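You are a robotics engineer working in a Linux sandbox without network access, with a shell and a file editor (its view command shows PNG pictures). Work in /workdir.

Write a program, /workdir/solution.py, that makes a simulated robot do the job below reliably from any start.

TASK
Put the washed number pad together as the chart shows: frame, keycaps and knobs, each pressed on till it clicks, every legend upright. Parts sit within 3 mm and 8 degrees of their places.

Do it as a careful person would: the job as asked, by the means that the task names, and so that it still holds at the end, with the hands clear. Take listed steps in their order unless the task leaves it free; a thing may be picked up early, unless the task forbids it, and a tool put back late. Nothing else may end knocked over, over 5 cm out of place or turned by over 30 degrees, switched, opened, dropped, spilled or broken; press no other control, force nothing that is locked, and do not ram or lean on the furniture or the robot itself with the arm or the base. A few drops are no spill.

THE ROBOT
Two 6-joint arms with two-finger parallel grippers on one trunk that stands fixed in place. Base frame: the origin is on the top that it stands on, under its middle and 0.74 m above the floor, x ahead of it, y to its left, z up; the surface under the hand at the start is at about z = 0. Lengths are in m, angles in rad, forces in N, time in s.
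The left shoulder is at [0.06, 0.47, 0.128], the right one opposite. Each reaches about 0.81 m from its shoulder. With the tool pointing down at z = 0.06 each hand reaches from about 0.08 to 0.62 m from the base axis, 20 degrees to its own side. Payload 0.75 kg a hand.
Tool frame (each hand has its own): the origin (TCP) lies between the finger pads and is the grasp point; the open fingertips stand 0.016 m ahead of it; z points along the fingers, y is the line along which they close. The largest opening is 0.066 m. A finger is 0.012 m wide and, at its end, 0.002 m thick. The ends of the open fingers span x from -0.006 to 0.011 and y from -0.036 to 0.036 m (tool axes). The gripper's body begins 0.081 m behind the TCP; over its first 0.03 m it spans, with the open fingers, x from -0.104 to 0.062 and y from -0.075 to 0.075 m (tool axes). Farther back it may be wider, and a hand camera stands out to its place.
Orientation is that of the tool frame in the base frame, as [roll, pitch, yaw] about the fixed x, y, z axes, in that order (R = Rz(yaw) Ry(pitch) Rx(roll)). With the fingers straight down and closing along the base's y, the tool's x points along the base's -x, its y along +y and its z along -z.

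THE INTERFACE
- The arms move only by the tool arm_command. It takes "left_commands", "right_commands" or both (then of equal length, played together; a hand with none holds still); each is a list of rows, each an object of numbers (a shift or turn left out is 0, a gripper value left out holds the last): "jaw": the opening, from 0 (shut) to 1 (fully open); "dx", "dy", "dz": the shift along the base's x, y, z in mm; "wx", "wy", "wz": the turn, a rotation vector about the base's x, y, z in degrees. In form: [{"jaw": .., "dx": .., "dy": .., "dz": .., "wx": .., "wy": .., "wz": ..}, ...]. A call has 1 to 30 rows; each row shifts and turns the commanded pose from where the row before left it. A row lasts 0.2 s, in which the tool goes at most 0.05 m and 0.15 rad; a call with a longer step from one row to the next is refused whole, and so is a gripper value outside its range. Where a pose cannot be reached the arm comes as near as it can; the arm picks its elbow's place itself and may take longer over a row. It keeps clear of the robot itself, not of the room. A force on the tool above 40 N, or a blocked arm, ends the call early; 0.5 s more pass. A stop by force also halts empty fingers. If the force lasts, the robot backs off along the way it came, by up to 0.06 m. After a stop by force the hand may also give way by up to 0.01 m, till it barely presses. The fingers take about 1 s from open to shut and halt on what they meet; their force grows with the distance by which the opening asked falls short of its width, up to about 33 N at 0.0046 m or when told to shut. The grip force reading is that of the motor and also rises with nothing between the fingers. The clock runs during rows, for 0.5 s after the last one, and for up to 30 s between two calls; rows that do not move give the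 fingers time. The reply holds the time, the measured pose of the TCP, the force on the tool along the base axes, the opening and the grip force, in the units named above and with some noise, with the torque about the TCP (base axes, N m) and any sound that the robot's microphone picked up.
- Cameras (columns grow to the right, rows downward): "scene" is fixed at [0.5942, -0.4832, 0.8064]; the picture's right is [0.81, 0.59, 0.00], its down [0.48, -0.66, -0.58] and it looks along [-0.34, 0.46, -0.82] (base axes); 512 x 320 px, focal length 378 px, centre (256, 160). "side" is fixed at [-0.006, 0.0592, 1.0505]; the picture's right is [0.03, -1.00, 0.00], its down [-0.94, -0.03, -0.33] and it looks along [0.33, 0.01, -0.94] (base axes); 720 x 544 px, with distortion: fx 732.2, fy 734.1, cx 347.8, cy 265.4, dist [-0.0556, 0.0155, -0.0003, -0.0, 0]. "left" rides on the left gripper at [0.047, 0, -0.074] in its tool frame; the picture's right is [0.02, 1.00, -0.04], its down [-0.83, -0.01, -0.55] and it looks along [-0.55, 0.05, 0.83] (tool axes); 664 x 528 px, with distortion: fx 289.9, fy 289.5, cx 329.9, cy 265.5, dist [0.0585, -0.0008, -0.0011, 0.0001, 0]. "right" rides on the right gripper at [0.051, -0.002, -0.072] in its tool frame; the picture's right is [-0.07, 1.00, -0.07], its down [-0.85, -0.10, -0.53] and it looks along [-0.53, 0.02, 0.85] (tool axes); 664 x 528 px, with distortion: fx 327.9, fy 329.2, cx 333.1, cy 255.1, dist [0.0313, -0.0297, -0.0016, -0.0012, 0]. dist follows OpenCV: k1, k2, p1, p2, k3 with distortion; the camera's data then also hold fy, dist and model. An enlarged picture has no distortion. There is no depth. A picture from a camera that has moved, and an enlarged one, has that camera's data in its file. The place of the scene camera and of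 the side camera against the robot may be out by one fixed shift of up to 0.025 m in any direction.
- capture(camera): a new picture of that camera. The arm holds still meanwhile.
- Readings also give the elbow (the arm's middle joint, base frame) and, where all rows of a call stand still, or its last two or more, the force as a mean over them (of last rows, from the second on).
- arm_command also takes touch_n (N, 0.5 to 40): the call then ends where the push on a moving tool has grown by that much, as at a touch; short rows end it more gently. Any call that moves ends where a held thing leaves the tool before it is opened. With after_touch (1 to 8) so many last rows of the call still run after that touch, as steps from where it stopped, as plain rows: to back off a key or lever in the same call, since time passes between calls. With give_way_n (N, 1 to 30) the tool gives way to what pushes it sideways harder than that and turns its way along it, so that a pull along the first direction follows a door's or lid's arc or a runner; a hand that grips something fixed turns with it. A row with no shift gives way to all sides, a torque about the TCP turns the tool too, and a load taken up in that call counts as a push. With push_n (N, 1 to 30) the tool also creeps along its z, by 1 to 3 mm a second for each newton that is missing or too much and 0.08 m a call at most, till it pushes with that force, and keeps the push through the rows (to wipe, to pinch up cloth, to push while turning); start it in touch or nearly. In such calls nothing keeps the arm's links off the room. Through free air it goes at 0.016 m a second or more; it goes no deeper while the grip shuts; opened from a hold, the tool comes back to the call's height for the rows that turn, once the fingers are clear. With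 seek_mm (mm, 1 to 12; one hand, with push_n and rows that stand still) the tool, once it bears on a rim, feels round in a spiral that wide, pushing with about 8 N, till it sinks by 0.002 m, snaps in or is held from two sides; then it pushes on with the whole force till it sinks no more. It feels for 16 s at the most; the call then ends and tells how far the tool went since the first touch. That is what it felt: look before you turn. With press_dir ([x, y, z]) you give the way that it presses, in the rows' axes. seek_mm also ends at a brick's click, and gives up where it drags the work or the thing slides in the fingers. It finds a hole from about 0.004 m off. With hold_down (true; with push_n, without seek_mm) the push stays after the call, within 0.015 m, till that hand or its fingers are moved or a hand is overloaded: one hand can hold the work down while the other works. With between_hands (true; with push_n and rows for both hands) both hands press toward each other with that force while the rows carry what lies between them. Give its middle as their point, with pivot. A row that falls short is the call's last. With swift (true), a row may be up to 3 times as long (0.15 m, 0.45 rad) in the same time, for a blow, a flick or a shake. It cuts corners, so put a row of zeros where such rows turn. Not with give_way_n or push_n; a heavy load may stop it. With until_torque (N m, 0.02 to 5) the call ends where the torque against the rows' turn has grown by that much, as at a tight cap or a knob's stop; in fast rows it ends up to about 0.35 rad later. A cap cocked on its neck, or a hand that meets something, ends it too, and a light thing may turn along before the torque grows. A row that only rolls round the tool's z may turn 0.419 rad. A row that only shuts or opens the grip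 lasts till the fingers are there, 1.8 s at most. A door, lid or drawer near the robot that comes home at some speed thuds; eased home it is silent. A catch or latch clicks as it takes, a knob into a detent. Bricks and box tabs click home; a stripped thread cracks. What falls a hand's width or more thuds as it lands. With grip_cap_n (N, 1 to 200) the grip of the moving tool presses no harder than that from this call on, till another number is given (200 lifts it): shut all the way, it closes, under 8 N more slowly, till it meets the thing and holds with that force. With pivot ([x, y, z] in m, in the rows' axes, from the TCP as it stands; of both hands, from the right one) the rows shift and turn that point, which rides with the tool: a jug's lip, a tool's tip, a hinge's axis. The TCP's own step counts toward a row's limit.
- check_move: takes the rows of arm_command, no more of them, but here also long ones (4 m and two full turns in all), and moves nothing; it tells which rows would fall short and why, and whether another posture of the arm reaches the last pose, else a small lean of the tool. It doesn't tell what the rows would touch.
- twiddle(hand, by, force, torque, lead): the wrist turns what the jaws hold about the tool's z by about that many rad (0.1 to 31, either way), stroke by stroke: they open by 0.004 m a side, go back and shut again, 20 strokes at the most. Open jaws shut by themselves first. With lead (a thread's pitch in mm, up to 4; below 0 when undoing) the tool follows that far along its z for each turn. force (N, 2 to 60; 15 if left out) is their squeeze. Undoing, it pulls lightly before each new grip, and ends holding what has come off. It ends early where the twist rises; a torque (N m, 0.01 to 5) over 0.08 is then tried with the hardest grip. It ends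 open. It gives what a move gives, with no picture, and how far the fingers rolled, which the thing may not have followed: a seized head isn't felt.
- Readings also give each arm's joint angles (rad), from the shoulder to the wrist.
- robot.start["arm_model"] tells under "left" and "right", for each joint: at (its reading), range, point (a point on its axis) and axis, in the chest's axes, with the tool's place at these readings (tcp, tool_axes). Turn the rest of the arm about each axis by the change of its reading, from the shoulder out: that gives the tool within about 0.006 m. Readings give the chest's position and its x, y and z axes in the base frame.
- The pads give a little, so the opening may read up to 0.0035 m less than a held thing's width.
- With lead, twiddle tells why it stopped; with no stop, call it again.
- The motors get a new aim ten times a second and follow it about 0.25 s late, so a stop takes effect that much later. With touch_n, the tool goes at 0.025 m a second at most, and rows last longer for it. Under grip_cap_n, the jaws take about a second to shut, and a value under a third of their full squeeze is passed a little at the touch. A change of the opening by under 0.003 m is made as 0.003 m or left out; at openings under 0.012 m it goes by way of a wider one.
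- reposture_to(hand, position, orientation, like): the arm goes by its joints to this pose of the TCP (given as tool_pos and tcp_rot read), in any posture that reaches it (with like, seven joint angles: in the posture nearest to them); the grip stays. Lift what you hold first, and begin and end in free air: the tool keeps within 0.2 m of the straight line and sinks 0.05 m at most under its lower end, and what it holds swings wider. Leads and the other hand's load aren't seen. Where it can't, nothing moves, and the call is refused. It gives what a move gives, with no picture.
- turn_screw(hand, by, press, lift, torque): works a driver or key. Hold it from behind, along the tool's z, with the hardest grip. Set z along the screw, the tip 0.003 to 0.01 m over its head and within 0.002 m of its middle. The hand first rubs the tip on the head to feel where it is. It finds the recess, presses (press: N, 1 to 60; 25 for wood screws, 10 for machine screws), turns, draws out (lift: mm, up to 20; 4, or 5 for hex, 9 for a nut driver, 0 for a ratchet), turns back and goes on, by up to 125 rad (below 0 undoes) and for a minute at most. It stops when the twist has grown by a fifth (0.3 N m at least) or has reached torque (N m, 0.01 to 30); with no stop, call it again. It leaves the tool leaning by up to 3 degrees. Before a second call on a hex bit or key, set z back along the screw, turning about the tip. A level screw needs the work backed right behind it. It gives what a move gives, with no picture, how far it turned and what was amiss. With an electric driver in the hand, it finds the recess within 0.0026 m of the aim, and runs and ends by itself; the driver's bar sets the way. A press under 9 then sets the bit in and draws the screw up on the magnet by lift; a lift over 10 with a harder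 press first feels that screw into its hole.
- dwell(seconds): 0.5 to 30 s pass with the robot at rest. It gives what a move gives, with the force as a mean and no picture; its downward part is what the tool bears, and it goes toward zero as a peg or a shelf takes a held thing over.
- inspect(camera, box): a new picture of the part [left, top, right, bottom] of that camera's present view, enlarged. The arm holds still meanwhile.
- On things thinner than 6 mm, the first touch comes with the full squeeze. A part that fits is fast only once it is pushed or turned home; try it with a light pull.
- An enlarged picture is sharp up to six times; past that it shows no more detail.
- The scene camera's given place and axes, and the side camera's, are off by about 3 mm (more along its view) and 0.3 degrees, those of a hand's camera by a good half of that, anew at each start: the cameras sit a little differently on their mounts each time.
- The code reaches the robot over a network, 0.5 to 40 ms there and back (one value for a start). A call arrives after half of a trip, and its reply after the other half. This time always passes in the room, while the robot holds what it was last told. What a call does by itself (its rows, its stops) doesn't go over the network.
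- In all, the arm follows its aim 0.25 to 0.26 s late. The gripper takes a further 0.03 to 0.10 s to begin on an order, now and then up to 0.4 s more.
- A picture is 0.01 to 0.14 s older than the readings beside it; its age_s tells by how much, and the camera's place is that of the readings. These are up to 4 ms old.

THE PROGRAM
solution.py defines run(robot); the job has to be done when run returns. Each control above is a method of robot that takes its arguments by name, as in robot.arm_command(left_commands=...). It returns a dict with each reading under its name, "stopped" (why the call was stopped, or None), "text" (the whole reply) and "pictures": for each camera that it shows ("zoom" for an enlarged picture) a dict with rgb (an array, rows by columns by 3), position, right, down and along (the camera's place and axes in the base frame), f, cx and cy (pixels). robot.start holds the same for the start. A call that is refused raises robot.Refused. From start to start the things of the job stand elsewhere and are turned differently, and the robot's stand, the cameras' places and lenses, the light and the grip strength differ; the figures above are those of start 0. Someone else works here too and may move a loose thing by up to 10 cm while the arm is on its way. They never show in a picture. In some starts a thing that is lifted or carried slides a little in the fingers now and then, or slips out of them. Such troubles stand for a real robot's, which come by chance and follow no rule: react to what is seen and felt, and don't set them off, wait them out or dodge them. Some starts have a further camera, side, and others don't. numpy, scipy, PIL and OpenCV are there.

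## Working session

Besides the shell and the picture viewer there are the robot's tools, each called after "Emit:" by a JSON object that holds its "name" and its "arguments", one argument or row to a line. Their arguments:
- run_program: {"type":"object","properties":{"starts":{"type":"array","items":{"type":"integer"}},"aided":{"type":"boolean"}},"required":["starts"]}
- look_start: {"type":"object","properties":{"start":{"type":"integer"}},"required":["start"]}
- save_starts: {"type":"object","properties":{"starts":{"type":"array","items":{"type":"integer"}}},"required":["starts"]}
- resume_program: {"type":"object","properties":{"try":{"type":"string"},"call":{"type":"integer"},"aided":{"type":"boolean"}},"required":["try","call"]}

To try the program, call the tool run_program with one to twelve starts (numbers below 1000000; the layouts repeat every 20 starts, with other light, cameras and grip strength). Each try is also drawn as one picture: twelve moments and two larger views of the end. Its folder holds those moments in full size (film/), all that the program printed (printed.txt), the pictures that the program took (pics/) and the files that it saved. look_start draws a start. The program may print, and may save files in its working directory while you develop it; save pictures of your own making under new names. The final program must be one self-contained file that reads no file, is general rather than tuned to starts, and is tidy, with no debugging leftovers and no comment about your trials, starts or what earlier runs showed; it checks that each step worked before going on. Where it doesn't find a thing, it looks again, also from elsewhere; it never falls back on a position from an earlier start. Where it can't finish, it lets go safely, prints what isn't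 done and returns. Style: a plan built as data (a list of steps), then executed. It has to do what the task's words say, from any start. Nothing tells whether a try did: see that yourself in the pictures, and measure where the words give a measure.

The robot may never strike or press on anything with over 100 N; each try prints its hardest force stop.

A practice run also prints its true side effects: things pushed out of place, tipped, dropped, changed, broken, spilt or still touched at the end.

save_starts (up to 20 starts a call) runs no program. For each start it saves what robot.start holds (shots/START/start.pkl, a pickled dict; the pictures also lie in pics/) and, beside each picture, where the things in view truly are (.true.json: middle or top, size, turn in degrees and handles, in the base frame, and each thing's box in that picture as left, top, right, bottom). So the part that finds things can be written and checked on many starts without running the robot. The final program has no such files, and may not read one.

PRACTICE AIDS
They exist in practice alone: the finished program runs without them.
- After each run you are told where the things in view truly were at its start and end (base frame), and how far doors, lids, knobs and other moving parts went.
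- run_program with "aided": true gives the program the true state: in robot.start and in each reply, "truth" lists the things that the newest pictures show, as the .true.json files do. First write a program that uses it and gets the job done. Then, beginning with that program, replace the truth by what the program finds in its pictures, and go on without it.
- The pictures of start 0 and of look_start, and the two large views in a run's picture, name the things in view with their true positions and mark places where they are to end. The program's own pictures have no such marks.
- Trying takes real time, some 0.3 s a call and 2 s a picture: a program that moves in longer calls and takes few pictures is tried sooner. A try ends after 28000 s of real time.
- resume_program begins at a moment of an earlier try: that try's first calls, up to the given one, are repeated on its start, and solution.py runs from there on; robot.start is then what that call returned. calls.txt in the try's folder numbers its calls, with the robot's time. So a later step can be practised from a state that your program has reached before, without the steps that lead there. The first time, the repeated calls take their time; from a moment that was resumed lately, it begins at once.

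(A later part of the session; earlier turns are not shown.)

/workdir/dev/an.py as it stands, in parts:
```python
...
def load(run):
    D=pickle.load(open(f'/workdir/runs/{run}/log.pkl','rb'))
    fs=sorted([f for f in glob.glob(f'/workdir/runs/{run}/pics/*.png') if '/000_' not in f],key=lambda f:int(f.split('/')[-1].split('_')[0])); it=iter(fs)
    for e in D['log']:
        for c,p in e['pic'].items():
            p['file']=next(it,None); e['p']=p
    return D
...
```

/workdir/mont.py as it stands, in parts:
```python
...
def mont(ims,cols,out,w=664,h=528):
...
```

Emit:
{"name": "run_program", "arguments": {
  "starts": [0,5,14,16],
  "aided": true
}}

```text
start 0: the program ran to its end; ended at 110 s after 168 calls; force stops 0; side effects: none; picture: runs/006_start0/film.png
truly, at the start (base frame, m): number pad middle [0.43, 0.009, 0.019], turned -7.0 degrees; top frame middle [0.482, 0.345, 0.004], turned -153.0 degrees; num lock keycap middle [0.47, -0.195, 0.006], turned -10.0 degrees; divide keycap middle [0.313, 0.26, 0.006], turned 16.0 degrees; times keycap middle [0.332, -0.15, 0.006], turned -154.0 degrees; minus keycap middle [0.211, -0.18, 0.006], turned 72.0 degrees; seven keycap middle [0.422, -0.269, 0.006], turned -101.0 degrees; eight keycap middle [0.274, -0.046, 0.006], turned 155.0 degrees; nine keycap middle [0.323, 0.206, 0.006], turned 76.0 degrees; plus keycap middle [0.432, -0.133, 0.006], turned -164.0 degrees; four keycap middle [0.135, 0.372, 0.006], turned -36.0 degrees; five keycap middle [0.426, -0.311, 0.006], turned 9.0 degrees; six keycap middle [0.099, -0.069, 0.006], turned 157.0 degrees; one keycap middle [0.16, -0.241, 0.006], turned -111.0 degrees; two keycap middle [0.273, 0.105, 0.006], turned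 -130.0 degrees; three keycap middle [0.316, 0.139, 0.006], turned 134.0 degrees
truly, at the end (base frame, m): number pad middle [0.43, 0.009, 0.019], turned -7.0 degrees; top frame middle [0.482, 0.345, 0.004], turned -153.0 degrees; num lock keycap middle [0.47, -0.195, 0.006], turned -10.0 degrees; divide keycap middle [0.313, 0.26, 0.006], turned 16.0 degrees; times keycap middle [0.332, -0.15, 0.006], turned -154.0 degrees; minus keycap middle [0.211, -0.18, 0.006], turned 72.0 degrees; seven keycap middle [0.422, -0.269, 0.006], turned -101.0 degrees; eight keycap middle [0.274, -0.046, 0.006], turned 155.0 degrees; nine keycap middle [0.323, 0.206, 0.006], turned 76.0 degrees; plus keycap middle [0.432, -0.133, 0.006], turned -164.0 degrees; four keycap middle [0.135, 0.372, 0.006], turned -36.0 degrees; five keycap middle [0.426, -0.311, 0.006], turned 9.0 degrees; six keycap middle [0.099, -0.069, 0.006], turned 157.0 degrees; one keycap middle [0.16, -0.241, 0.006], turned -111.0 degrees; two keycap middle [0.273, 0.105, 0.006], turned -130.0 degrees; three keycap middle [0.316, 0.139, 0.006], turned 134.0 degrees
meet the robot's body; short by 0.014 m and 0.07 rad; no clear posture reaches the last pose from here)
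four keycap -36 0.04 left hand would fall short: row 2 (row 2: the arm would meet the robot's body; short by 0.035 m and 0.0 rad; no clear posture reaches the last pose from here)
four keycap 144 0.05 left hand would fall short: row 1, 2 (row 1: joint 6 at its end (1 is at the shoulder); short by 0.032 m and 0.349 rad; no clear posture reaches the last pose from here)
four keycap 234 -0.11 left hand would fall short: row 2 (row 2: the arm would meet the robot's body; short by 0.032 m and 0.0 rad; no clear posture reaches the last pose from here)
four keycap 144 -0.3 left hand would fall short: row 1, 2 (row 1: joint 6 at its end (1 is at the shoulder); short by 0.026 m and 0.297 rad; no clear posture reaches the last pose from here)
four keycap 54 -0.04 left hand would fall short: row 2 (row 2: the arm would meet the robot's body; short by 0.035 m and 0.0 rad; no clear posture reaches the last pose from here)
four keycap 54 0.03 left hand would fall short: row 2 (row 2: the arm would meet the robot's body; short by 0.034 m and 0.0 rad; no clear posture reaches the last pose from here)
four keycap 144 -0.19 left hand would fall short: row 1, 2 (row 1: joint 6 at its end (1 is at the shoulder); short by 0.03 m and 0.332 rad; no clear posture reaches the last pose from here)
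four keycap 54 -0.04 left hand would fall short: row 2 (row 2: the arm would meet the robot's body; short by 0.035 m and 0.0 rad; no clear posture reaches the last pose from here)
four keycap -36 0.02 left hand would fall short: row 2 (row 2: the arm would meet the robot's body; short by 0.035 m and 0.0 rad; no clear posture reaches the last pose from here)
four keycap 234 -0.24 left hand would fall short: row 2 (row 2: the arm would meet the robot's body; short by 0.034 m and 0.0 rad; no clear posture reaches the last pose from here)
two keycap 140 0 left hand would fall short: row 1, 2 (row 1: joint 6 at its end (1 is at the shoulder); short by 0.018 m and 0.401 rad; another posture of the arm reaches the last pose)
six keycap 157 0 right hand would fall short: row 1, 2 (row 1: joint 6 at its end (1 is at the shoulder); short by 0.249 m and 1.292 rad; another posture of the arm reaches the last pose)
six keycap 247 0 right hand would fall short: row 1, 2 (row 1: joint 6 at its end (1 is at the shoulder); short by 0.104 m and 0.14 rad; another posture of the arm reaches the last pose)

start 5: the program ran to its end; ended at 119 s after 170 calls; force stops 0; side effects: none; picture: runs/006_start5/film.png
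truly, at the start (base frame, m): number pad middle [0.147, -0.284, 0.012], turned 86.0 degrees; top frame middle [0.459, 0.055, -0.003], turned 76.0 degrees; num lock keycap middle [0.362, -0.067, -0.001], turned -22.0 degrees; divide keycap middle [0.383, -0.133, -0.001], turned 146.0 degrees; times keycap middle [0.385, 0.343, -0.001], turned 123.0 degrees; minus keycap middle [0.266, -0.066, -0.001], turned -27.0 degrees; seven keycap middle [0.428, -0.205, -0.001], turned -159.0 degrees; eight keycap middle [0.377, -0.442, -0.001], turned -12.0 degrees; nine keycap middle [0.033, -0.324, -0.001], turned 129.0 degrees; plus keycap middle [0.239, 0.269, -0.001], turned 152.0 degrees; four keycap middle [0.384, -0.227, -0.001], turned -78.0 degrees; five keycap middle [0.297, -0.154, -0.001], turned -78.0 degrees; six keycap middle [0.258, -0.021, -0.001], turned 53.0 degrees; one keycap middle [0.393, -0.392, -0.001], turned 101.0 degrees; two keycap middle [0.222, 0.104, -0.001], turned 39.0 degrees; three keycap middle [0.312, -0.031, -0.001], turned -104.0 degrees
truly, at the end (base frame, m): number pad middle [0.147, -0.284, 0.012], turned 86.0 degrees; top frame middle [0.459, 0.055, -0.003], turned 76.0 degrees; num lock keycap middle [0.362, -0.067, -0.001], turned -22.0 degrees; divide keycap middle [0.383, -0.133, -0.001], turned 146.0 degrees; times keycap middle [0.385, 0.343, -0.001], turned 123.0 degrees; minus keycap middle [0.266, -0.066, -0.001], turned -27.0 degrees; seven keycap middle [0.428, -0.205, -0.001], turned -159.0 degrees; eight keycap middle [0.377, -0.442, -0.001], turned -12.0 degrees; nine keycap middle [0.033, -0.324, -0.001], turned 129.0 degrees; plus keycap middle [0.239, 0.269, -0.001], turned 152.0 degrees; four keycap middle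 [0.384, -0.227, -0.001], turned -78.0 degrees; five keycap middle [0.297, -0.154, -0.001], turned -78.0 degrees; six keycap middle [0.258, -0.021, -0.001], turned 53.0 degrees; one keycap middle [0.393, -0.392, -0.001], turned 101.0 degrees; two keycap middle [0.222, 0.104, -0.001], turned 39.0 degrees; three keycap middle [0.312, -0.031, -0.001], turned -104.0 degrees
ld meet the robot's body; short by 0.158 m and 1.065 rad; no clear posture reaches the last pose from here)
nine keycap 129 -0.01 right hand would fall short: row 1, 2 (row 1: joint 6 at its end (1 is at the shoulder); short by 0.22 m and 1.361 rad; no clear posture reaches the last pose from here; it does with the tool turned b
nine keycap 219 -0.19 right hand would fall short: row 1, 2 (row 1: joint 6 at its end (1 is at the shoulder); short by 0.126 m and 0.244 rad; no clear posture reaches the last pose from here; it does with the tool turned 
nine keycap 399 -0.21 right hand would fall short: row 1, 2 (row 1: the arm would meet the robot's body; short by 0.159 m and 1.065 rad; no clear posture reaches the last pose from here)
nine keycap 309 0.02 right hand would fall short: row 1, 2 (row 1: the arm would meet the robot's body; short by 0.156 m and 0.384 rad; no clear posture reaches the last pose from here; it does with the tool turned by [-0
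nine keycap 309 0.09 right hand would fall short: row 1, 2 (row 1: the arm would meet the robot's body; short by 0.155 m and 0.384 rad; no clear posture reaches the last pose from here; it does with the tool turned by [-0
nine keycap 399 -0.11 right hand would fall short: row 1, 2 (row 1: the arm would meet the robot's body; short by 0.158 m and 1.065 rad; no clear posture reaches the last pose from here)
nine keycap 129 0.06 right hand would fall short: row 1, 2 (row 1: joint 6 at its end (1 is at the shoulder); short by 0.224 m and 1.379 rad; another posture of the arm reaches the last pose)
nine keycap 399 -0.06 right hand would fall short: row 1, 2 (row 1: the arm would meet the robot's body; short by 0.158 m and 1.065 rad; no clear posture reaches the last pose from here)
five keycap 192 0 right hand would fall short: row 1, 2 (row 1: joint 6 at its end (1 is at the shoulder); short by 0.028 m and 0.733 rad; another posture of the arm reaches the last pose)
six keycap 143 0 right hand would fall short: row 1, 2 (row 1: joint 6 at its end (1 is at the shoulder); short by 0.1 m and 1.728 rad; another posture of the arm reaches the last pose)
six keycap 233 0 right hand would fall short: row 1, 2 (row 1: joint 6 at its end (1 is at the shoulder); short by 0.041 m and 0.262 rad; another posture of the arm reaches the last pose)
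six keycap 143 0 right hand would fall short: row 1, 2 (row 1: joint 6 at its end (1 is at the shoulder); short by 0.1 m and 1.728 rad; another posture of the arm reaches the last pose)

start 14: the program ran to its end; ended at 119 s after 167 calls; force stops 0; side effects: none; picture: runs/006_start14/film.png
truly, at the start (base frame, m): number pad middle [0.072, 0.191, 0.012], turned -68.0 degrees; top frame middle [0.35, 0.226, -0.003], turned 10.0 degrees; num lock keycap middle [0.274, -0.099, -0.001], turned -105.0 degrees; divide keycap middle [0.166, -0.343, -0.001], turned 135.0 degrees; times keycap middle [0.089, 0.346, -0.001], turned -34.0 degrees; minus keycap middle [0.261, 0.068, -0.001], turned 24.0 degrees; seven keycap middle [0.262, -0.043, -0.001], turned -84.0 degrees; eight keycap middle [0.101, -0.183, -0.001], turned 149.0 degrees; nine keycap middle [0.242, -0.257, -0.001], turned -74.0 degrees; plus keycap middle [0.03, -0.101, -0.001], turned 125.0 degrees; four keycap middle [0.406, -0.229, -0.001], turned -30.0 degrees; five keycap middle [0.269, -0.17, -0.001], turned 108.0 degrees; six keycap middle [0.195, 0.133, -0.001], turned 139.0 degrees; one keycap middle [0.187, -0.192, -0.001], turned -68.0 degrees; two keycap middle [0.188, 0.226, -0.001], turned 22.0 degrees; three keycap middle [0.456, -0.282, -0.001], turned 37.0 degrees
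truly, at the end (base frame, m): number pad middle [0.072, 0.191, 0.012], turned -68.0 degrees; top frame middle [0.35, 0.226, -0.003], turned 10.0 degrees; num lock keycap middle [0.274, -0.099, -0.001], turned -105.0 degrees; divide keycap middle [0.166, -0.343, -0.001], turned 135.0 degrees; times keycap middle [0.089, 0.346, -0.001], turned -34.0 degrees; minus keycap middle [0.241, 0.007, -0.001], turned 22.0 degrees; seven keycap middle [0.262, -0.043, -0.001], turned -84.0 degrees; eight keycap middle [0.101, -0.183, -0.001], turned 149.0 degrees; nine keycap middle [0.242, -0.257, -0.001], turned -74.0 degrees; plus keycap middle [0.03, -0.101, -0.001], turned 125.0 degrees; four keycap middle [0.406, -0.229, -0.001], turned -30.0 degrees; five keycap middle [0.269, -0.17, -0.001], turned 108.0 degrees; six keycap middle [0.195, 0.133, -0.001], turned 139.0 degrees; one keycap middle [0.187, -0.192, -0.001], turned -68.0 degrees; two keycap middle [0.188, 0.226, -0.001], turned 22.0 degrees; three keycap middle [0.456, -0.282, -0.001], turned 37.0 degrees
he last pose from here)
times keycap 56 -0.27 left hand would fall short: row 1, 2 (row 1: the arm would meet the robot's body; short by 0.017 m and 0.052 rad; no clear posture reaches the last pose from here)
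times keycap -34 0.04 left hand would fall short: row 1, 2 (row 1: the arm would meet the robot's body; short by 0.017 m and 0.035 rad; no clear posture reaches the last pose from here)
times keycap 146 0.05 left hand would fall short: row 1, 2 (row 1: joint 6 at its end (1 is at the shoulder); short by 0.089 m and 0.628 rad; no clear posture reaches the last pose from here)
times keycap 236 -0.11 left hand would fall short: row 1, 2 (row 1: the arm would meet the robot's body; short by 0.017 m and 0.105 rad; no clear posture reaches the last pose from here)
times keycap 146 -0.3 left hand would fall short: row 1, 2 (row 1: joint 6 at its end (1 is at the shoulder); short by 0.079 m and 0.559 rad; no clear posture reaches the last pose from here)
times keycap 56 -0.04 left hand would fall short: row 1, 2 (row 1: the arm would meet the robot's body; short by 0.016 m and 0.035 rad; no clear posture reaches the last pose from here)
times keycap 56 0.03 left hand would fall short: row 1, 2 (row 1: the arm would meet the robot's body; short by 0.014 m and 0.035 rad; no clear posture reaches the last pose from here)
times keycap 146 -0.19 left hand would fall short: row 1, 2 (row 1: joint 6 at its end (1 is at the shoulder); short by 0.082 m and 0.576 rad; no clear posture reaches the last pose from here)
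times keycap 56 -0.04 left hand would fall short: row 1, 2 (row 1: the arm would meet the robot's body; short by 0.016 m and 0.035 rad; no clear posture reaches the last pose from here)
times keycap -34 0.02 left hand would fall short: row 1, 2 (row 1: the arm would meet the robot's body; short by 0.017 m and 0.035 rad; no clear posture reaches the last pose from here)
divide keycap 135 0 right hand would fall short: row 1, 2 (row 1: joint 6 at its end (1 is at the shoulder); short by 0.241 m and 1.902 rad; no clear posture reaches the last pose from here; it does with the tool turned 
five keycap 108 0 right hand would fall short: row 1, 2 (row 1: joint 6 at its end (1 is at the shoulder); short by 0.13 m and 1.99 rad; another posture of the arm reaches the last pose)
five keycap 198 0 right hand would fall short: row 1, 2 (row 1: joint 6 at its end (1 is at the shoulder); short by 0.098 m and 0.471 rad; another posture of the arm reaches the last pose)

start 16: the program ran to its end; ended at 120 s after 132 calls; force stops 0; side effects: none; picture: runs/006_start16/film.png
truly, at the start (base frame, m): number pad middle [0.254, -0.015, 0.011], turned -96.0 degrees; top frame middle [0.243, 0.157, -0.004], turned 87.0 degrees; num lock keycap middle [0.163, 0.073, -0.002], turned 122.0 degrees; divide keycap middle [0.083, -0.344, -0.002], turned 168.0 degrees; times keycap middle [0.185, 0.304, -0.002], turned -167.0 degrees; minus keycap middle [0.072, -0.254, -0.002], turned 10.0 degrees; seven keycap middle [0.164, -0.285, -0.002], turned 15.0 degrees; eight keycap middle [0.011, 0.078, -0.002], turned -177.0 degrees; nine keycap middle [0.287, -0.208, -0.002], turned -71.0 degrees; plus keycap middle [0.343, 0.128, -0.002], turned -3.0 degrees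; four keycap middle [0.284, -0.161, -0.002], turned -69.0 degrees; five keycap middle [0.295, -0.328, -0.002], turned 112.0 degrees; six keycap middle [0.222, -0.242, -0.002], turned -64.0 degrees; one keycap middle [0.169, -0.213, -0.002], turned 131.0 degrees; two keycap middle [0.151, -0.154, -0.002], turned 70.0 degrees; three keycap middle [0.004, -0.174, -0.002], turned -54.0 degrees
truly, at the end (base frame, m): number pad middle [0.254, -0.015, 0.011], turned -96.0 degrees; top frame middle [0.243, 0.157, -0.004], turned 87.0 degrees; num lock keycap middle [0.163, 0.073, -0.002], turned 122.0 degrees; divide keycap middle [0.083, -0.344, -0.002], turned 168.0 degrees; times keycap middle [0.185, 0.304, -0.002], turned -167.0 degrees; minus keycap middle [0.072, -0.254, -0.002], turned 10.0 degrees; seven keycap middle [0.164, -0.285, -0.002], turned 15.0 degrees; eight keycap middle [0.011, 0.078, -0.002], turned -177.0 degrees; nine keycap middle [0.287, -0.208, -0.002], turned -71.0 degrees; plus keycap middle [0.343, 0.128, -0.002], turned -3.0 degrees; four keycap middle [0.284, -0.161, -0.002], turned -69.0 degrees; five keycap middle [0.295, -0.328, -0.002], turned 112.0 degrees; six keycap middle [0.222, -0.242, -0.002], turned -64.0 degrees; one keycap middle [0.169, -0.213, -0.002], turned 131.0 degrees; two keycap middle [0.151, -0.154, -0.002], turned 70.0 degrees; three keycap middle [0.004, -0.174, -0.002], turned -54.0 degrees
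 m and 0.209 rad; another posture of the arm reaches the last pose)
eight keycap 93 0 left hand would fall short: row 1, 2 (row 1: joint 6 at its end (1 is at the shoulder); short by 0.042 m and 0.209 rad; another posture of the arm reaches the last pose)
eight keycap -177 0 left hand would fall short: row 1, 2 (row 1: joint 6 at its end (1 is at the shoulder); short by 0.151 m and 1.553 rad; no clear posture reaches the last pose from here; it does with the tool turned b
eight keycap -177 0 left hand would fall short: row 1, 2 (row 1: joint 6 at its end (1 is at the shoulder); short by 0.151 m and 1.553 rad; no clear posture reaches the last pose from here; it does with the tool turned b
eight keycap 93 0 left hand would fall short: row 1, 2 (row 1: joint 6 at its end (1 is at the shoulder); short by 0.042 m and 0.209 rad; another posture of the arm reaches the last pose)
eight keycap 93 0 left hand would fall short: row 1, 2 (row 1: joint 6 at its end (1 is at the shoulder); short by 0.042 m and 0.209 rad; another posture of the arm reaches the last pose)
eight keycap -177 -0.13 left hand would fall short: row 1, 2 (row 1: joint 6 at its end (1 is at the shoulder); short by 0.145 m and 1.518 rad; no clear posture reaches the last pose from here; it does with the tool turned b
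eight keycap -87 0.03 left hand would fall short: row 2 (row 2: the arm would meet the robot's body; short by 0.009 m and 0.0 rad; no clear posture reaches the last pose from here; it does with the tool turned by [-0.017, 
eight keycap -87 -0.08 left hand would fall short: row 2 (row 2: the arm would meet the robot's body; short by 0.006 m and 0.0 rad; no clear posture reaches the last pose from here; it does with the tool turned by [-0.017, 
seven keycap 195 0 right hand would fall short: row 1, 2 (row 1: joint 6 at its end (1 is at the shoulder); short by 0.083 m and 1.292 rad; another posture of the arm reaches the last pose)
one keycap 221 0 right hand would fall short: row 1, 2 (row 1: joint 6 at its end (1 is at the shoulder); short by 0.023 m and 0.471 rad; another posture of the arm reaches the last pose)
one keycap 131 0 right hand would fall short: row 1, 2 (row 1: joint 6 at its end (1 is at the shoulder); short by 0.042 m and 1.972 rad; another posture of the arm reaches the last pose)
one keycap 221 0 right hand would fall short: row 1, 2 (row 1: joint 6 at its end (1 is at the shoulder); short by 0.023 m and 0.471 rad; another posture of the arm reaches the last pose)
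```

```bash
cd /workdir && ls && ls runs && cat dev/base0.py && cat dev/e4.py
```

```text
dev
mont.py
pics
runs
shots
solution.py
start0
v
002_start0
003_start18
003_start2
004_start0
004_start1
004_start3
004_start5
005_start0
006_start0
006_start14
006_start16
006_start5
import numpy as np, pickle, time, os, cv2
from scipy.spatial.transform import Rotation as Rot
UP=np.array([0,0,1.0])
def rot(v): return Rot.from_rotvec(v).as_matrix()
def rotvec(R): return Rot.from_matrix(R).as_rotvec()
def rz(a): return rot([0,0,a])
def pose(R=np.eye(3),p=(0,0,0)):
    T=np.eye(4); T[:3,:3]=R; T[:3,3]=p; return T
def inv(T): return pose(T[:3,:3].T,-T[:3,:3].T@T[:3,3])
def act(T,P): return np.asarray(P,float)@T[:3,:3].T+T[:3,3]
def wrap(a): return (a+np.pi)%(2*np.pi)-np.pi
DOWN=np.diag([-1.0,1,-1])
def down(yaw,tilt=0): return rz(yaw)@rot([0,tilt,0])@DOWN
class Kin:
    def __init__(s,start,hand):
        m=start['arm_model'][hand]; use=[0,1,3,4,5,6]; c=np.array(start['chest position'])
        s.at=np.array(m['at'])[use]; s.range=np.array(m['range'])[use]
        s.point=np.array(m['point'])[use]+c; s.axis=np.array(m['axis'])[use]
        s.axis/=np.linalg.norm(s.axis,axis=1)[:,None]
        s.home=pose(Rot.from_matrix(np.array(m['tool_axes']).T).as_matrix(),np.array(m['tcp'])+c)
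        s.shoulder=s.point[1]; e=s.point[2]-s.point[1]; f=s.point[4]-s.point[2]
        s.l1=np.linalg.norm(e); s.l2=np.linalg.norm(f); s.l3=np.linalg.norm(s.home[:3,3]-s.point[4])
        s.bend=np.arccos(e[2]/s.l1)-s.at[1]
        s.sign=np.sign(s.axis[0][2])
    def fk(s,q,full=False):
        T=np.eye(4); P=[];A=[]
        for a,p,d in zip(s.axis,s.point,q-s.at):
            P.append(act(T,p));A.append(T[:3,:3]@a)
            R=rot(a*d); T=T@pose(R,p-R@p)
        return (T@s.home,np.array(P),np.array(A)) if full else T@s.home
    def ik(s,T,margin=0.03):
        w=T[:3,3]-s.l3*T[:3,2]-s.shoulder
        az=np.arctan2(w[1],w[0]); r=np.hypot(w[0],w[1]); d=np.linalg.norm(w)
        c=(d*d-s.l1**2-s.l2**2)/(2*s.l1*s.l2)
        if not -1<c<np.cos(0.25): return None
        el=np.arccos(c); up=np.arctan2(r,w[2])-np.arctan2(s.l2*np.sin(el),s.l1+s.l2*c)
        F=rz(az)@rot([0,up+el,0]); M=F.T@T[:3,:3]
        q5=np.arctan2(M[1,2],M[0,2]); q6=np.arccos(np.clip(M[2,2],-1,1)); q7=np.arctan2(M[2,1],-M[2,0])
        q=np.array([az*s.sign,up-s.bend,el+s.bend,q5*s.sign,q6,q7*s.sign])
        if np.any(q<s.range[:,0]+margin) or np.any(q>s.range[:,1]-margin): return None
        return q
class Rig:
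    def __init__(s,robot):
        s.robot=robot; s.r=robot.start; s.log=[]; s.n=0
        s.kin={h:Kin(robot.start,h) for h in ('left','right')}
        s.cmd={h:s.T(h) for h in s.kin}
        s.cam={h:inv(s.T(h))@campose(robot.start['pictures'][h]) for h in s.kin}
        s.truth=robot.start.get('truth')
    def T(s,h): return pose(Rot.from_euler('xyz',s.r[h+'_tcp_rot']).as_matrix(),s.r[h+'_tool_pos'])
    def q(s,h): return np.array(s.r[h+'_joint angles'])[[0,1,3,4,5,6]]
    def call(s,name,tag=None,**k):
        r=getattr(s.robot,name)(**k); s.n+=1
        if 'left_tool_pos' in r: s.r=r
        if 'truth' in r: s.truth=r['truth']
        extra=[l for l in r['text'].split('\n') if not l.startswith(('t:','left_','right_','chest','taken')) and 'joints allow' not in l and 'times;' not in l]
        if extra or r['stopped']: print('  [%d]'%s.n,name,r['stopped'],extra)
        s.log.append(dict(n=s.n,name=name,tag=tag,args=k,read={a:b for a,b in s.r.items() if a not in('pictures','truth')},cmd={h:T.copy() for h,T in s.cmd.items()},truth=r.get('truth'),
            pic={c:{a:b for a,b in p.items() if a!='rgb'} for c,p in r.get('pictures',{}).items()}))
        return r
    def rows(s,T0,Ts):
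        out=[]
        for T in Ts:
            v=list((T[:3,3]-T0[:3,3])*1000)+list(np.degrees(rotvec(T[:3,:3]@T0[:3,:3].T)))
            out.append(dict(zip(('dx','dy','dz','wx','wy','wz'),map(float,v)))); T0=T
        return out
    def play(s,h,Ts,jaw=None,hold=0,tag=None,**k):
        rows=s.rows(s.cmd[h],list(Ts)+[Ts[-1]]*hold)
        if jaw is not None: rows[0]['jaw']=float(jaw)
        for i in range(0,len(rows),30): r=s.call('arm_command',tag=tag,**{h+'_commands':rows[i:i+30]},**k)
        s.cmd[h]=Ts[-1].copy()
        if r['stopped'] or 'out of reach' in r['text']: s.cmd[h]=s.T(h)
        return r
    def line(s,h,T,step=0.04,**k):
        T0=s.cmd[h]; d=T[:3,3]-T0[:3,3]; w=rotvec(T[:3,:3]@T0[:3,:3].T)
        n=int(max(1,np.ceil(np.linalg.norm(d)/step),np.ceil(np.linalg.norm(w)/0.13)))
        return s.play(h,[pose(rot(w*u)@T0[:3,:3],T0[:3,3]+d*u) for u in np.arange(1,n+1)/n],**k)
    def swing(s,h,T,**k):
        K=s.kin[h]; q0=K.ik(s.cmd[h],-1); q1=K.ik(T)
        if q0 is None: q0=s.q(h)
        for n in range(1,200):
            Ts=[K.fk(q0+(q1-q0)*u) for u in np.arange(1,n)/n]+[T]
            R=s.rows(s.cmd[h],Ts)
            if all(np.linalg.norm([r['dx'],r['dy'],r['dz']])<45 and np.linalg.norm([r['wx'],r['wy'],r['wz']])<8.3 for r in R): break
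        return s.play(h,Ts,**k)
    def thing(s,name): return [t for t in s.truth if t['name'].startswith(name)][0]
    def zoom(s,h,pts,tag=None,grow=1.0):
        p=s.robot.start['pictures'][h]; C=s.T(h)@s.cam[h] if h in s.cam else campose(p)
        X=act(inv(C),pts); uv=X[:,:2]/X[:,2:]*p['f']+[p['cx'],p['cy']]
        H,W=p['rgb'].shape[:2]; c=(uv.max(0)+uv.min(0))/2; e=(uv.max(0)-uv.min(0))*grow
        k=np.clip(max(e[0]/W,e[1]/H),1/6,1); w,hh=W*k,H*k
        l=np.clip(c[0]-w/2,0,W-w); t=np.clip(c[1]-hh/2,0,H-hh)
        return s.call('inspect',tag=tag,camera=h,box=[int(l),int(t),int(l+w),int(t+hh)])['pictures']['zoom']
    def save(s): pickle.dump(dict(log=s.log,cam=s.cam,start={k:v for k,v in s.robot.start.items() if k!='pictures'}),open('log.pkl','wb'))
def campose(p): return pose(Rot.from_matrix(np.array([p['right'],p['down'],p['along']]).T).as_matrix(),p['position'])
def ball(c,r): return np.array(c)+r*np.array([[1,0,0],[-1,0,0],[0,1,0],[0,-1,0],[.7,.7,0],[-.7,.7,0],[.7,-.7,0],[-.7,-.7,0]])
def run(robot):
    g=Rig(robot); rng=np.random.default_rng(1)
    park={'left':pose(down(0),[0.3,0.47,0.25]),'right':pose(down(0),[0.3,-0.47,0.25])}
    for h in park: g.swing(h,park[h])
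    for h,s in (('left',1),('right',-1)):
        K=g.kin[h]
        for jaw in (0,0.25,1):
            g.play(h,[g.cmd[h]],jaw=jaw,hold=4)
            for y in ((0,) if jaw<1 else (-.033,.033)):
                g.zoom(h,act(g.T(h),ball([0,y,0.012],0.005)),tag='tips')
            g.call('inspect',tag='fingers',camera=h,box=[0,0,664,528])
        for x,y,z,yaw,tilt in ((0.03,0.22,.25,0,0),(0.17,0.22,.25,0,0),(0.31,0.22,.25,0,0),(0.38,0.22,.27,0,-0.3)):
            g.swing(h,pose(down(yaw,tilt),[x,y*s,z]),hold=2)
            g.call('inspect',tag='survey',camera=h,box=[0,0,664,528])
        for t in g.truth[2:]:
            c=np.array(t['centre'])
            if c[1]*s<0: continue
            for k in range(50):
                yaw=np.radians(t['yaw'])+rng.integers(4)*np.pi/2; tilt=rng.uniform(-.3,.1) if k>5 else 0
                T=pose(down(yaw,tilt),c+[0,0,0.055]); T1=pose(down(yaw,tilt),c+[0,0,0.09])
                if K.ik(T) is None or K.ik(T1) is None: continue
                r=robot.check_move(**{h+'_commands':g.rows(g.cmd[h],[T1,T])})
                if 'short' in r['text']: print(t['name'],round(np.degrees(yaw)),round(tilt,2),r['text'][:200]); continue
                g.swing(h,T1); g.line(h,T,hold=2)
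                g.zoom(h,ball(c,0.025),tag='cap '+t['name']); g.line(h,T1); break
        g.swing(h,park[h])
    g.swing('left',pose(down(-1.57),[0.25,0.07,0.12]),jaw=0.25)
    for yaw in (-1.57,0):
        g.swing('left',pose(down(yaw),[0.25,0.07,0.12]))
        g.swing('right',pose(down(1.57,-1.3),[0.25,-0.12,0.14]),hold=2)
        g.call('inspect',tag='other',camera='right',box=[0,0,664,528])
        g.zoom('right',ball([0.25,0.07,0.125],0.04),tag='other')
    g.save()
```

```bash
cd /workdir && cat dev/an.py && cat dev/a2.py && cat mont.py && ls runs/006_start0 runs/006_start0/pics | head -80
```

```text
import sys,json,glob; sys.path.insert(0,'/workdir/dev'); sys.path.insert(0,'/workdir')
from base0 import *
from mont import mont
from scipy.optimize import least_squares
np.set_printoptions(precision=3,suppress=True,linewidth=200)
def load(run):
    D=pickle.load(open(f'/workdir/runs/{run}/log.pkl','rb'))
    fs=sorted([f for f in glob.glob(f'/workdir/runs/{run}/pics/*.png') if '/000_' not in f],key=lambda f:int(f.split('/')[-1].split('_')[0])); it=iter(fs)
    for e in D['log']:
        for c,p in e['pic'].items():
            p['file']=next(it,None); e['p']=p
    return D
def img(p): return cv2.imread(p['file'])[:,:,::-1]
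def proj(p,X): return X[...,:2]/X[...,2:]*p['f']+[p['cx'],p['cy']]
U=0.01905
KEYS={'num':(0,0),'div':(1,0),'times':(2,0),'minus':(3,0),'7':(0,1),'8':(1,1),'9':(2,1),'plus':(3,1.5),'4':(0,2),'5':(1,2),'6':(2,2),'1':(0,3),'2':(1,3),'3':(2,3),'enter':(3,3.5),'0':(.5,4),'del':(2,4)}
KXY=np.array([[(c-1.5)*U,(2-r)*U] for c,r in KEYS.values()])
def redblobs(im):
    f=cv2.GaussianBlur(im.astype(np.float32),(0,0),1.0)
    m=((f[...,0]>1.7*f[...,1])&(f[...,0]>1.5*f[...,2])&(f[...,0]>25)).astype(np.uint8)
    m=cv2.morphologyEx(m,cv2.MORPH_CLOSE,np.ones((3,3)))
    cs,_=cv2.findContours(m,cv2.RETR_EXTERNAL,cv2.CHAIN_APPROX_NONE); out=[]
    for c in cs:
        M=cv2.moments(cv2.convexHull(c))
        if M['m00']>30: out.append([M['m10']/M['m00'],M['m01']/M['m00']])
    return np.array(out).reshape(-1,2)
def rectify(p,im,T,z,x0,x1,y0,y1,res):
    xs=np.arange(x0,x1,res); ys=np.arange(y1,y0,-res)
    X=np.stack(list(np.meshgrid(xs,ys))+[np.full((len(ys),len(xs)),z)],-1)
    uv=proj(p,act(T,X)).astype(np.float32)
    return cv2.remap(im,uv[...,0],uv[...,1],cv2.INTER_LINEAR)
def sample(f,uv): return cv2.remap(f,uv[...,0].astype(np.float32),uv[...,1].astype(np.float32),cv2.INTER_LINEAR,borderMode=cv2.BORDER_REPLICATE)
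def find_edges(p,f,T,P,N,r):
    """f scalar image rising along N (3D in-plane normal)."""
    D=np.cross(N,UP); uv=proj(p,act(T,P)); t=proj(p,act(T,P+D*1e-4))-uv; t/=np.linalg.norm(t,axis=1)[:,None]
    n=np.c_[t[:,1],-t[:,0]]; n*=np.sign(((proj(p,act(T,P+N*1e-4))-uv)*n).sum(1))[:,None]
    k=np.arange(-r-1,r+2); prof=sum(sample(f,uv[:,None]+k[None,:,None]*n[:,None]+j*t[:,None]) for j in (-2,-1,0,1,2))/5
    g=prof[:,2:]-prof[:,:-2]; i=np.clip(g.argmax(1),1,2*r-1); a=np.arange(len(P))
    l,c,rr=g[a,i-1],g[a,i],g[a,i+1]; off=i-r+np.clip(0.5*(l-rr)/np.minimum(l-2*c+rr,-1e-6),-1,1)
    ok=(uv[:,0]>3)&(uv[:,1]>3)&(uv[:,0]<f.shape[1]-4)&(uv[:,1]<f.shape[0]-4)
    return uv+off[:,None]*n,n,c*ok
def rect(x0,x1,y0,y1,z,step):
    P=[];N=[]
    for a,b,n in (((x0,y0),(x1,y0),(0,-1)),((x1,y0),(x1,y1),(1,0)),((x1,y1),(x0,y1),(0,1)),((x0,y1),(x0,y0),(-1,0))):
        a=np.array(a);b=np.array(b);k=step if isinstance(step,int) else max(2,int(np.linalg.norm(b-a)/step))
        for u in (np.arange(k)+1)/(k+1): P.append([*(a+(b-a)*u),z]);N.append([*n,0])
    return np.array(P),np.array(N,float)
def bump(T,x): return T@pose(rot(x[:3]),x[3:6])
def jac(K,q):
    T,P,A=K.fk(q,True); return np.vstack([np.cross(A,T[:3,3]-P).T,A.T])
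def rd(e,h):
    r=e['read']; return pose(Rot.from_euler('xyz',r[h+'_tcp_rot']).as_matrix(),r[h+'_tool_pos']),np.array(r[h+'_joint angles'])[[0,1,3,4,5,6]],np.r_[r.get(h+'_mean force',r[h+'_wrist_force']),r[h+'_moment']]
from an import *
P,N=rect(-.0391,.0391,-.048625,.048625,0.018,0.002)
for run in ('003_start2','003_start18'):
    D=load(run); E={e['n']:e for e in D['log']}; out=[]
    for n,T in pickle.load(open(f'/workdir/v/{run}_p0.pkl','rb')):
        p=E[n]['p']; im=img(p); f=cv2.GaussianBlur(im[...,2].astype(np.float32)+im[...,1],(0,0),0.7)
        for r in (6,3,2):
            uv,nn,c=find_edges(p,f,T,P,N,r); ok=c>0.5*np.percentile(c,70)
            res=least_squares(lambda x:np.r_[((proj(p,act(bump(T,x),P))-uv)*nn).sum(1)[ok],x*[5,5,5,100,100,100]],np.zeros(6),loss='cauchy',f_scale=0.3,x_scale=[1,1,1,.1,.1,.1]); T=bump(T,res.x)
        inl=np.zeros(len(P),bool); inl[ok]=abs(res.fun[:-6])<0.5
        sides=[int((inl&(N@d>0.5)).sum()) for d in ([1,0,0],[-1,0,0],[0,1,0],[0,-1,0])]
        out.append((n,T,min(sides),res.fun[:-6][inl[ok]].std()))
    pickle.dump(out,open(f'/workdir/v/{run}_p1.pkl','wb')); print([(o[2],round(o[3],2)) for o in out][:30])
    good=[(E[n]['p'],img(E[n]['p']),T) for n,T,k,_ in out if k>8 and E[n]['tag']!='step']
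    L=[]
    for z in np.arange(0.022,0.0335,0.001):
        L.append(np.clip(np.median([rectify(p,im,T@pose(p=[*k,0]),z,-.01,.01,-.01,.01,0.00005) for p,im,T in good for k in KXY[[5,9,12]]],0)[:,:,::-1]*2.5,0,255).astype(np.uint8)); cv2.putText(L[-1],'%.4f'%z,(5,15),0,.5,(0,255,255))
    mont(L,4,f'/workdir/v/{run}_sw.png',400,400)
    cv2.imwrite(f'/workdir/v/{run}_med.png',np.clip(np.median([rectify(p,im,T,0.018,-.06,.06,-.07,.09,0.0001) for p,im,T in good],0)[:,:,::-1]*2,0,255).astype(np.uint8))
import cv2,sys,numpy as np
def mont(ims,cols,out,w=664,h=528):
    L=[]
    for i in ims:
        im=cv2.imread(i) if isinstance(i,str) else i
        if im.ndim==2: im=cv2.cvtColor(im,cv2.COLOR_GRAY2BGR)
        s=min(w/im.shape[1],h/im.shape[0]); im=cv2.resize(im,None,fx=s,fy=s,interpolation=cv2.INTER_AREA if s<1 else cv2.INTER_CUBIC)
        c=np.zeros((h,w,3),np.uint8); c[:im.shape[0],:im.shape[1]]=im[:h,:w]
        if isinstance(i,str): cv2.putText(c,i.split('/')[-1][:-4],(3,14),0,0.5,(0,255,255),1)
        L.append(c)
    while len(L)%cols: L.append(np.zeros((h,w,3),np.uint8))
    cv2.imwrite(out,np.vstack([np.hstack(L[i:i+cols]) for i in range(0,len(L),cols)]))
if __name__=='__main__':
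    w=int(sys.argv[2]); mont(sys.argv[3:],int(sys.argv[1]),'v/m.png',w,int(w*528/664))
runs/006_start0:
calls.txt
film
film.png
log.pkl
pics
printed.txt
solution.py

runs/006_start0/pics:
000_left.json
000_left.png
000_right.json
000_right.png
000_scene.json
000_scene.png
000_side.json
000_side.png
005_zoom.json
005_zoom.png
006_zoom.json
006_zoom.png
008_zoom.json
008_zoom.png
009_zoom.json
009_zoom.png
011_zoom.json
011_zoom.png
012_zoom.json
012_zoom.png
013_zoom.json
013_zoom.png
016_zoom.json
016_zoom.png
018_zoom.json
018_zoom.png
020_zoom.json
020_zoom.png
022_zoom.json
022_zoom.png
027_zoom.json
027_zoom.png
034_zoom.json
034_zoom.png
091_zoom.json
091_zoom.png
096_zoom.json
096_zoom.png
101_zoom.json
101_zoom.png
102_zoom.json
102_zoom.png
104_zoom.json
104_zoom.png
105_zoom.json
105_zoom.png
108_zoom.json
108_zoom.png
109_zoom.json
109_zoom.png
110_zoom.json
110_zoom.png
112_zoom.json
112_zoom.png
114_zoom.json
114_zoom.png
117_zoom.json
117_zoom.png
119_zoom.json
119_zoom.png
124_zoom.json
124_zoom.png
129_zoom.json
129_zoom.png
135_zoom.json
135_zoom.png
140_zoom.json
140_zoom.png
146_zoom.json
146_zoom.png
```

```bash
cd /workdir/dev && cat > b1.py <<'E'
from an import *
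D=load('006_start0')
for e in D['log']:
    if 'p' in e: print(e['n'],e['tag'],e['args'].get('camera'),e['p']['file'][-12:],round(e['p']['f']))
mont([e['p']['file'] for e in D['log'] if 'p' in e and e['tag'] in('tips','fingers')][:7]+[e['p']['file'] for e in D['log'] if 'p' in e and e['tag'] in('other',)],4,'/workdir/v/m.png',498,396)
E
python3 b1.py | tail -30
```

```text
18 survey left 020_zoom.png 300
20 survey left 022_zoom.png 300
23 cap divide keycap left 027_zoom.png 1569
27 cap nine keycap left 034_zoom.png 1567
31 cap two keycap left 091_zoom.png 1553
35 cap three keycap left 096_zoom.png 1509
39 tips right 101_zoom.png 1960
40 fingers right 102_zoom.png 311
42 tips right 104_zoom.png 1960
43 fingers right 105_zoom.png 311
45 tips right 108_zoom.png 1962
46 tips right 109_zoom.png 1962
47 fingers right 110_zoom.png 311
49 survey right 112_zoom.png 311
51 survey right 114_zoom.png 311
53 survey right 117_zoom.png 311
55 survey right 119_zoom.png 311
58 cap num lock keycap right 124_zoom.png 1591
62 cap times keycap right 129_zoom.png 1651
66 cap minus keycap right 135_zoom.png 1668
70 cap seven keycap right 140_zoom.png 1604
74 cap eight keycap right 146_zoom.png 1558
78 cap plus keycap right 152_zoom.png 1575
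82 cap five keycap right 158_zoom.png 1604
86 cap six keycap right 165_zoom.png 1665
90 cap one keycap right 171_zoom.png 1653
96 other right 179_zoom.png 311
97 other right 180_zoom.png 1974
100 other right 183_zoom.png 311
101 other right 184_zoom.png 1974
```

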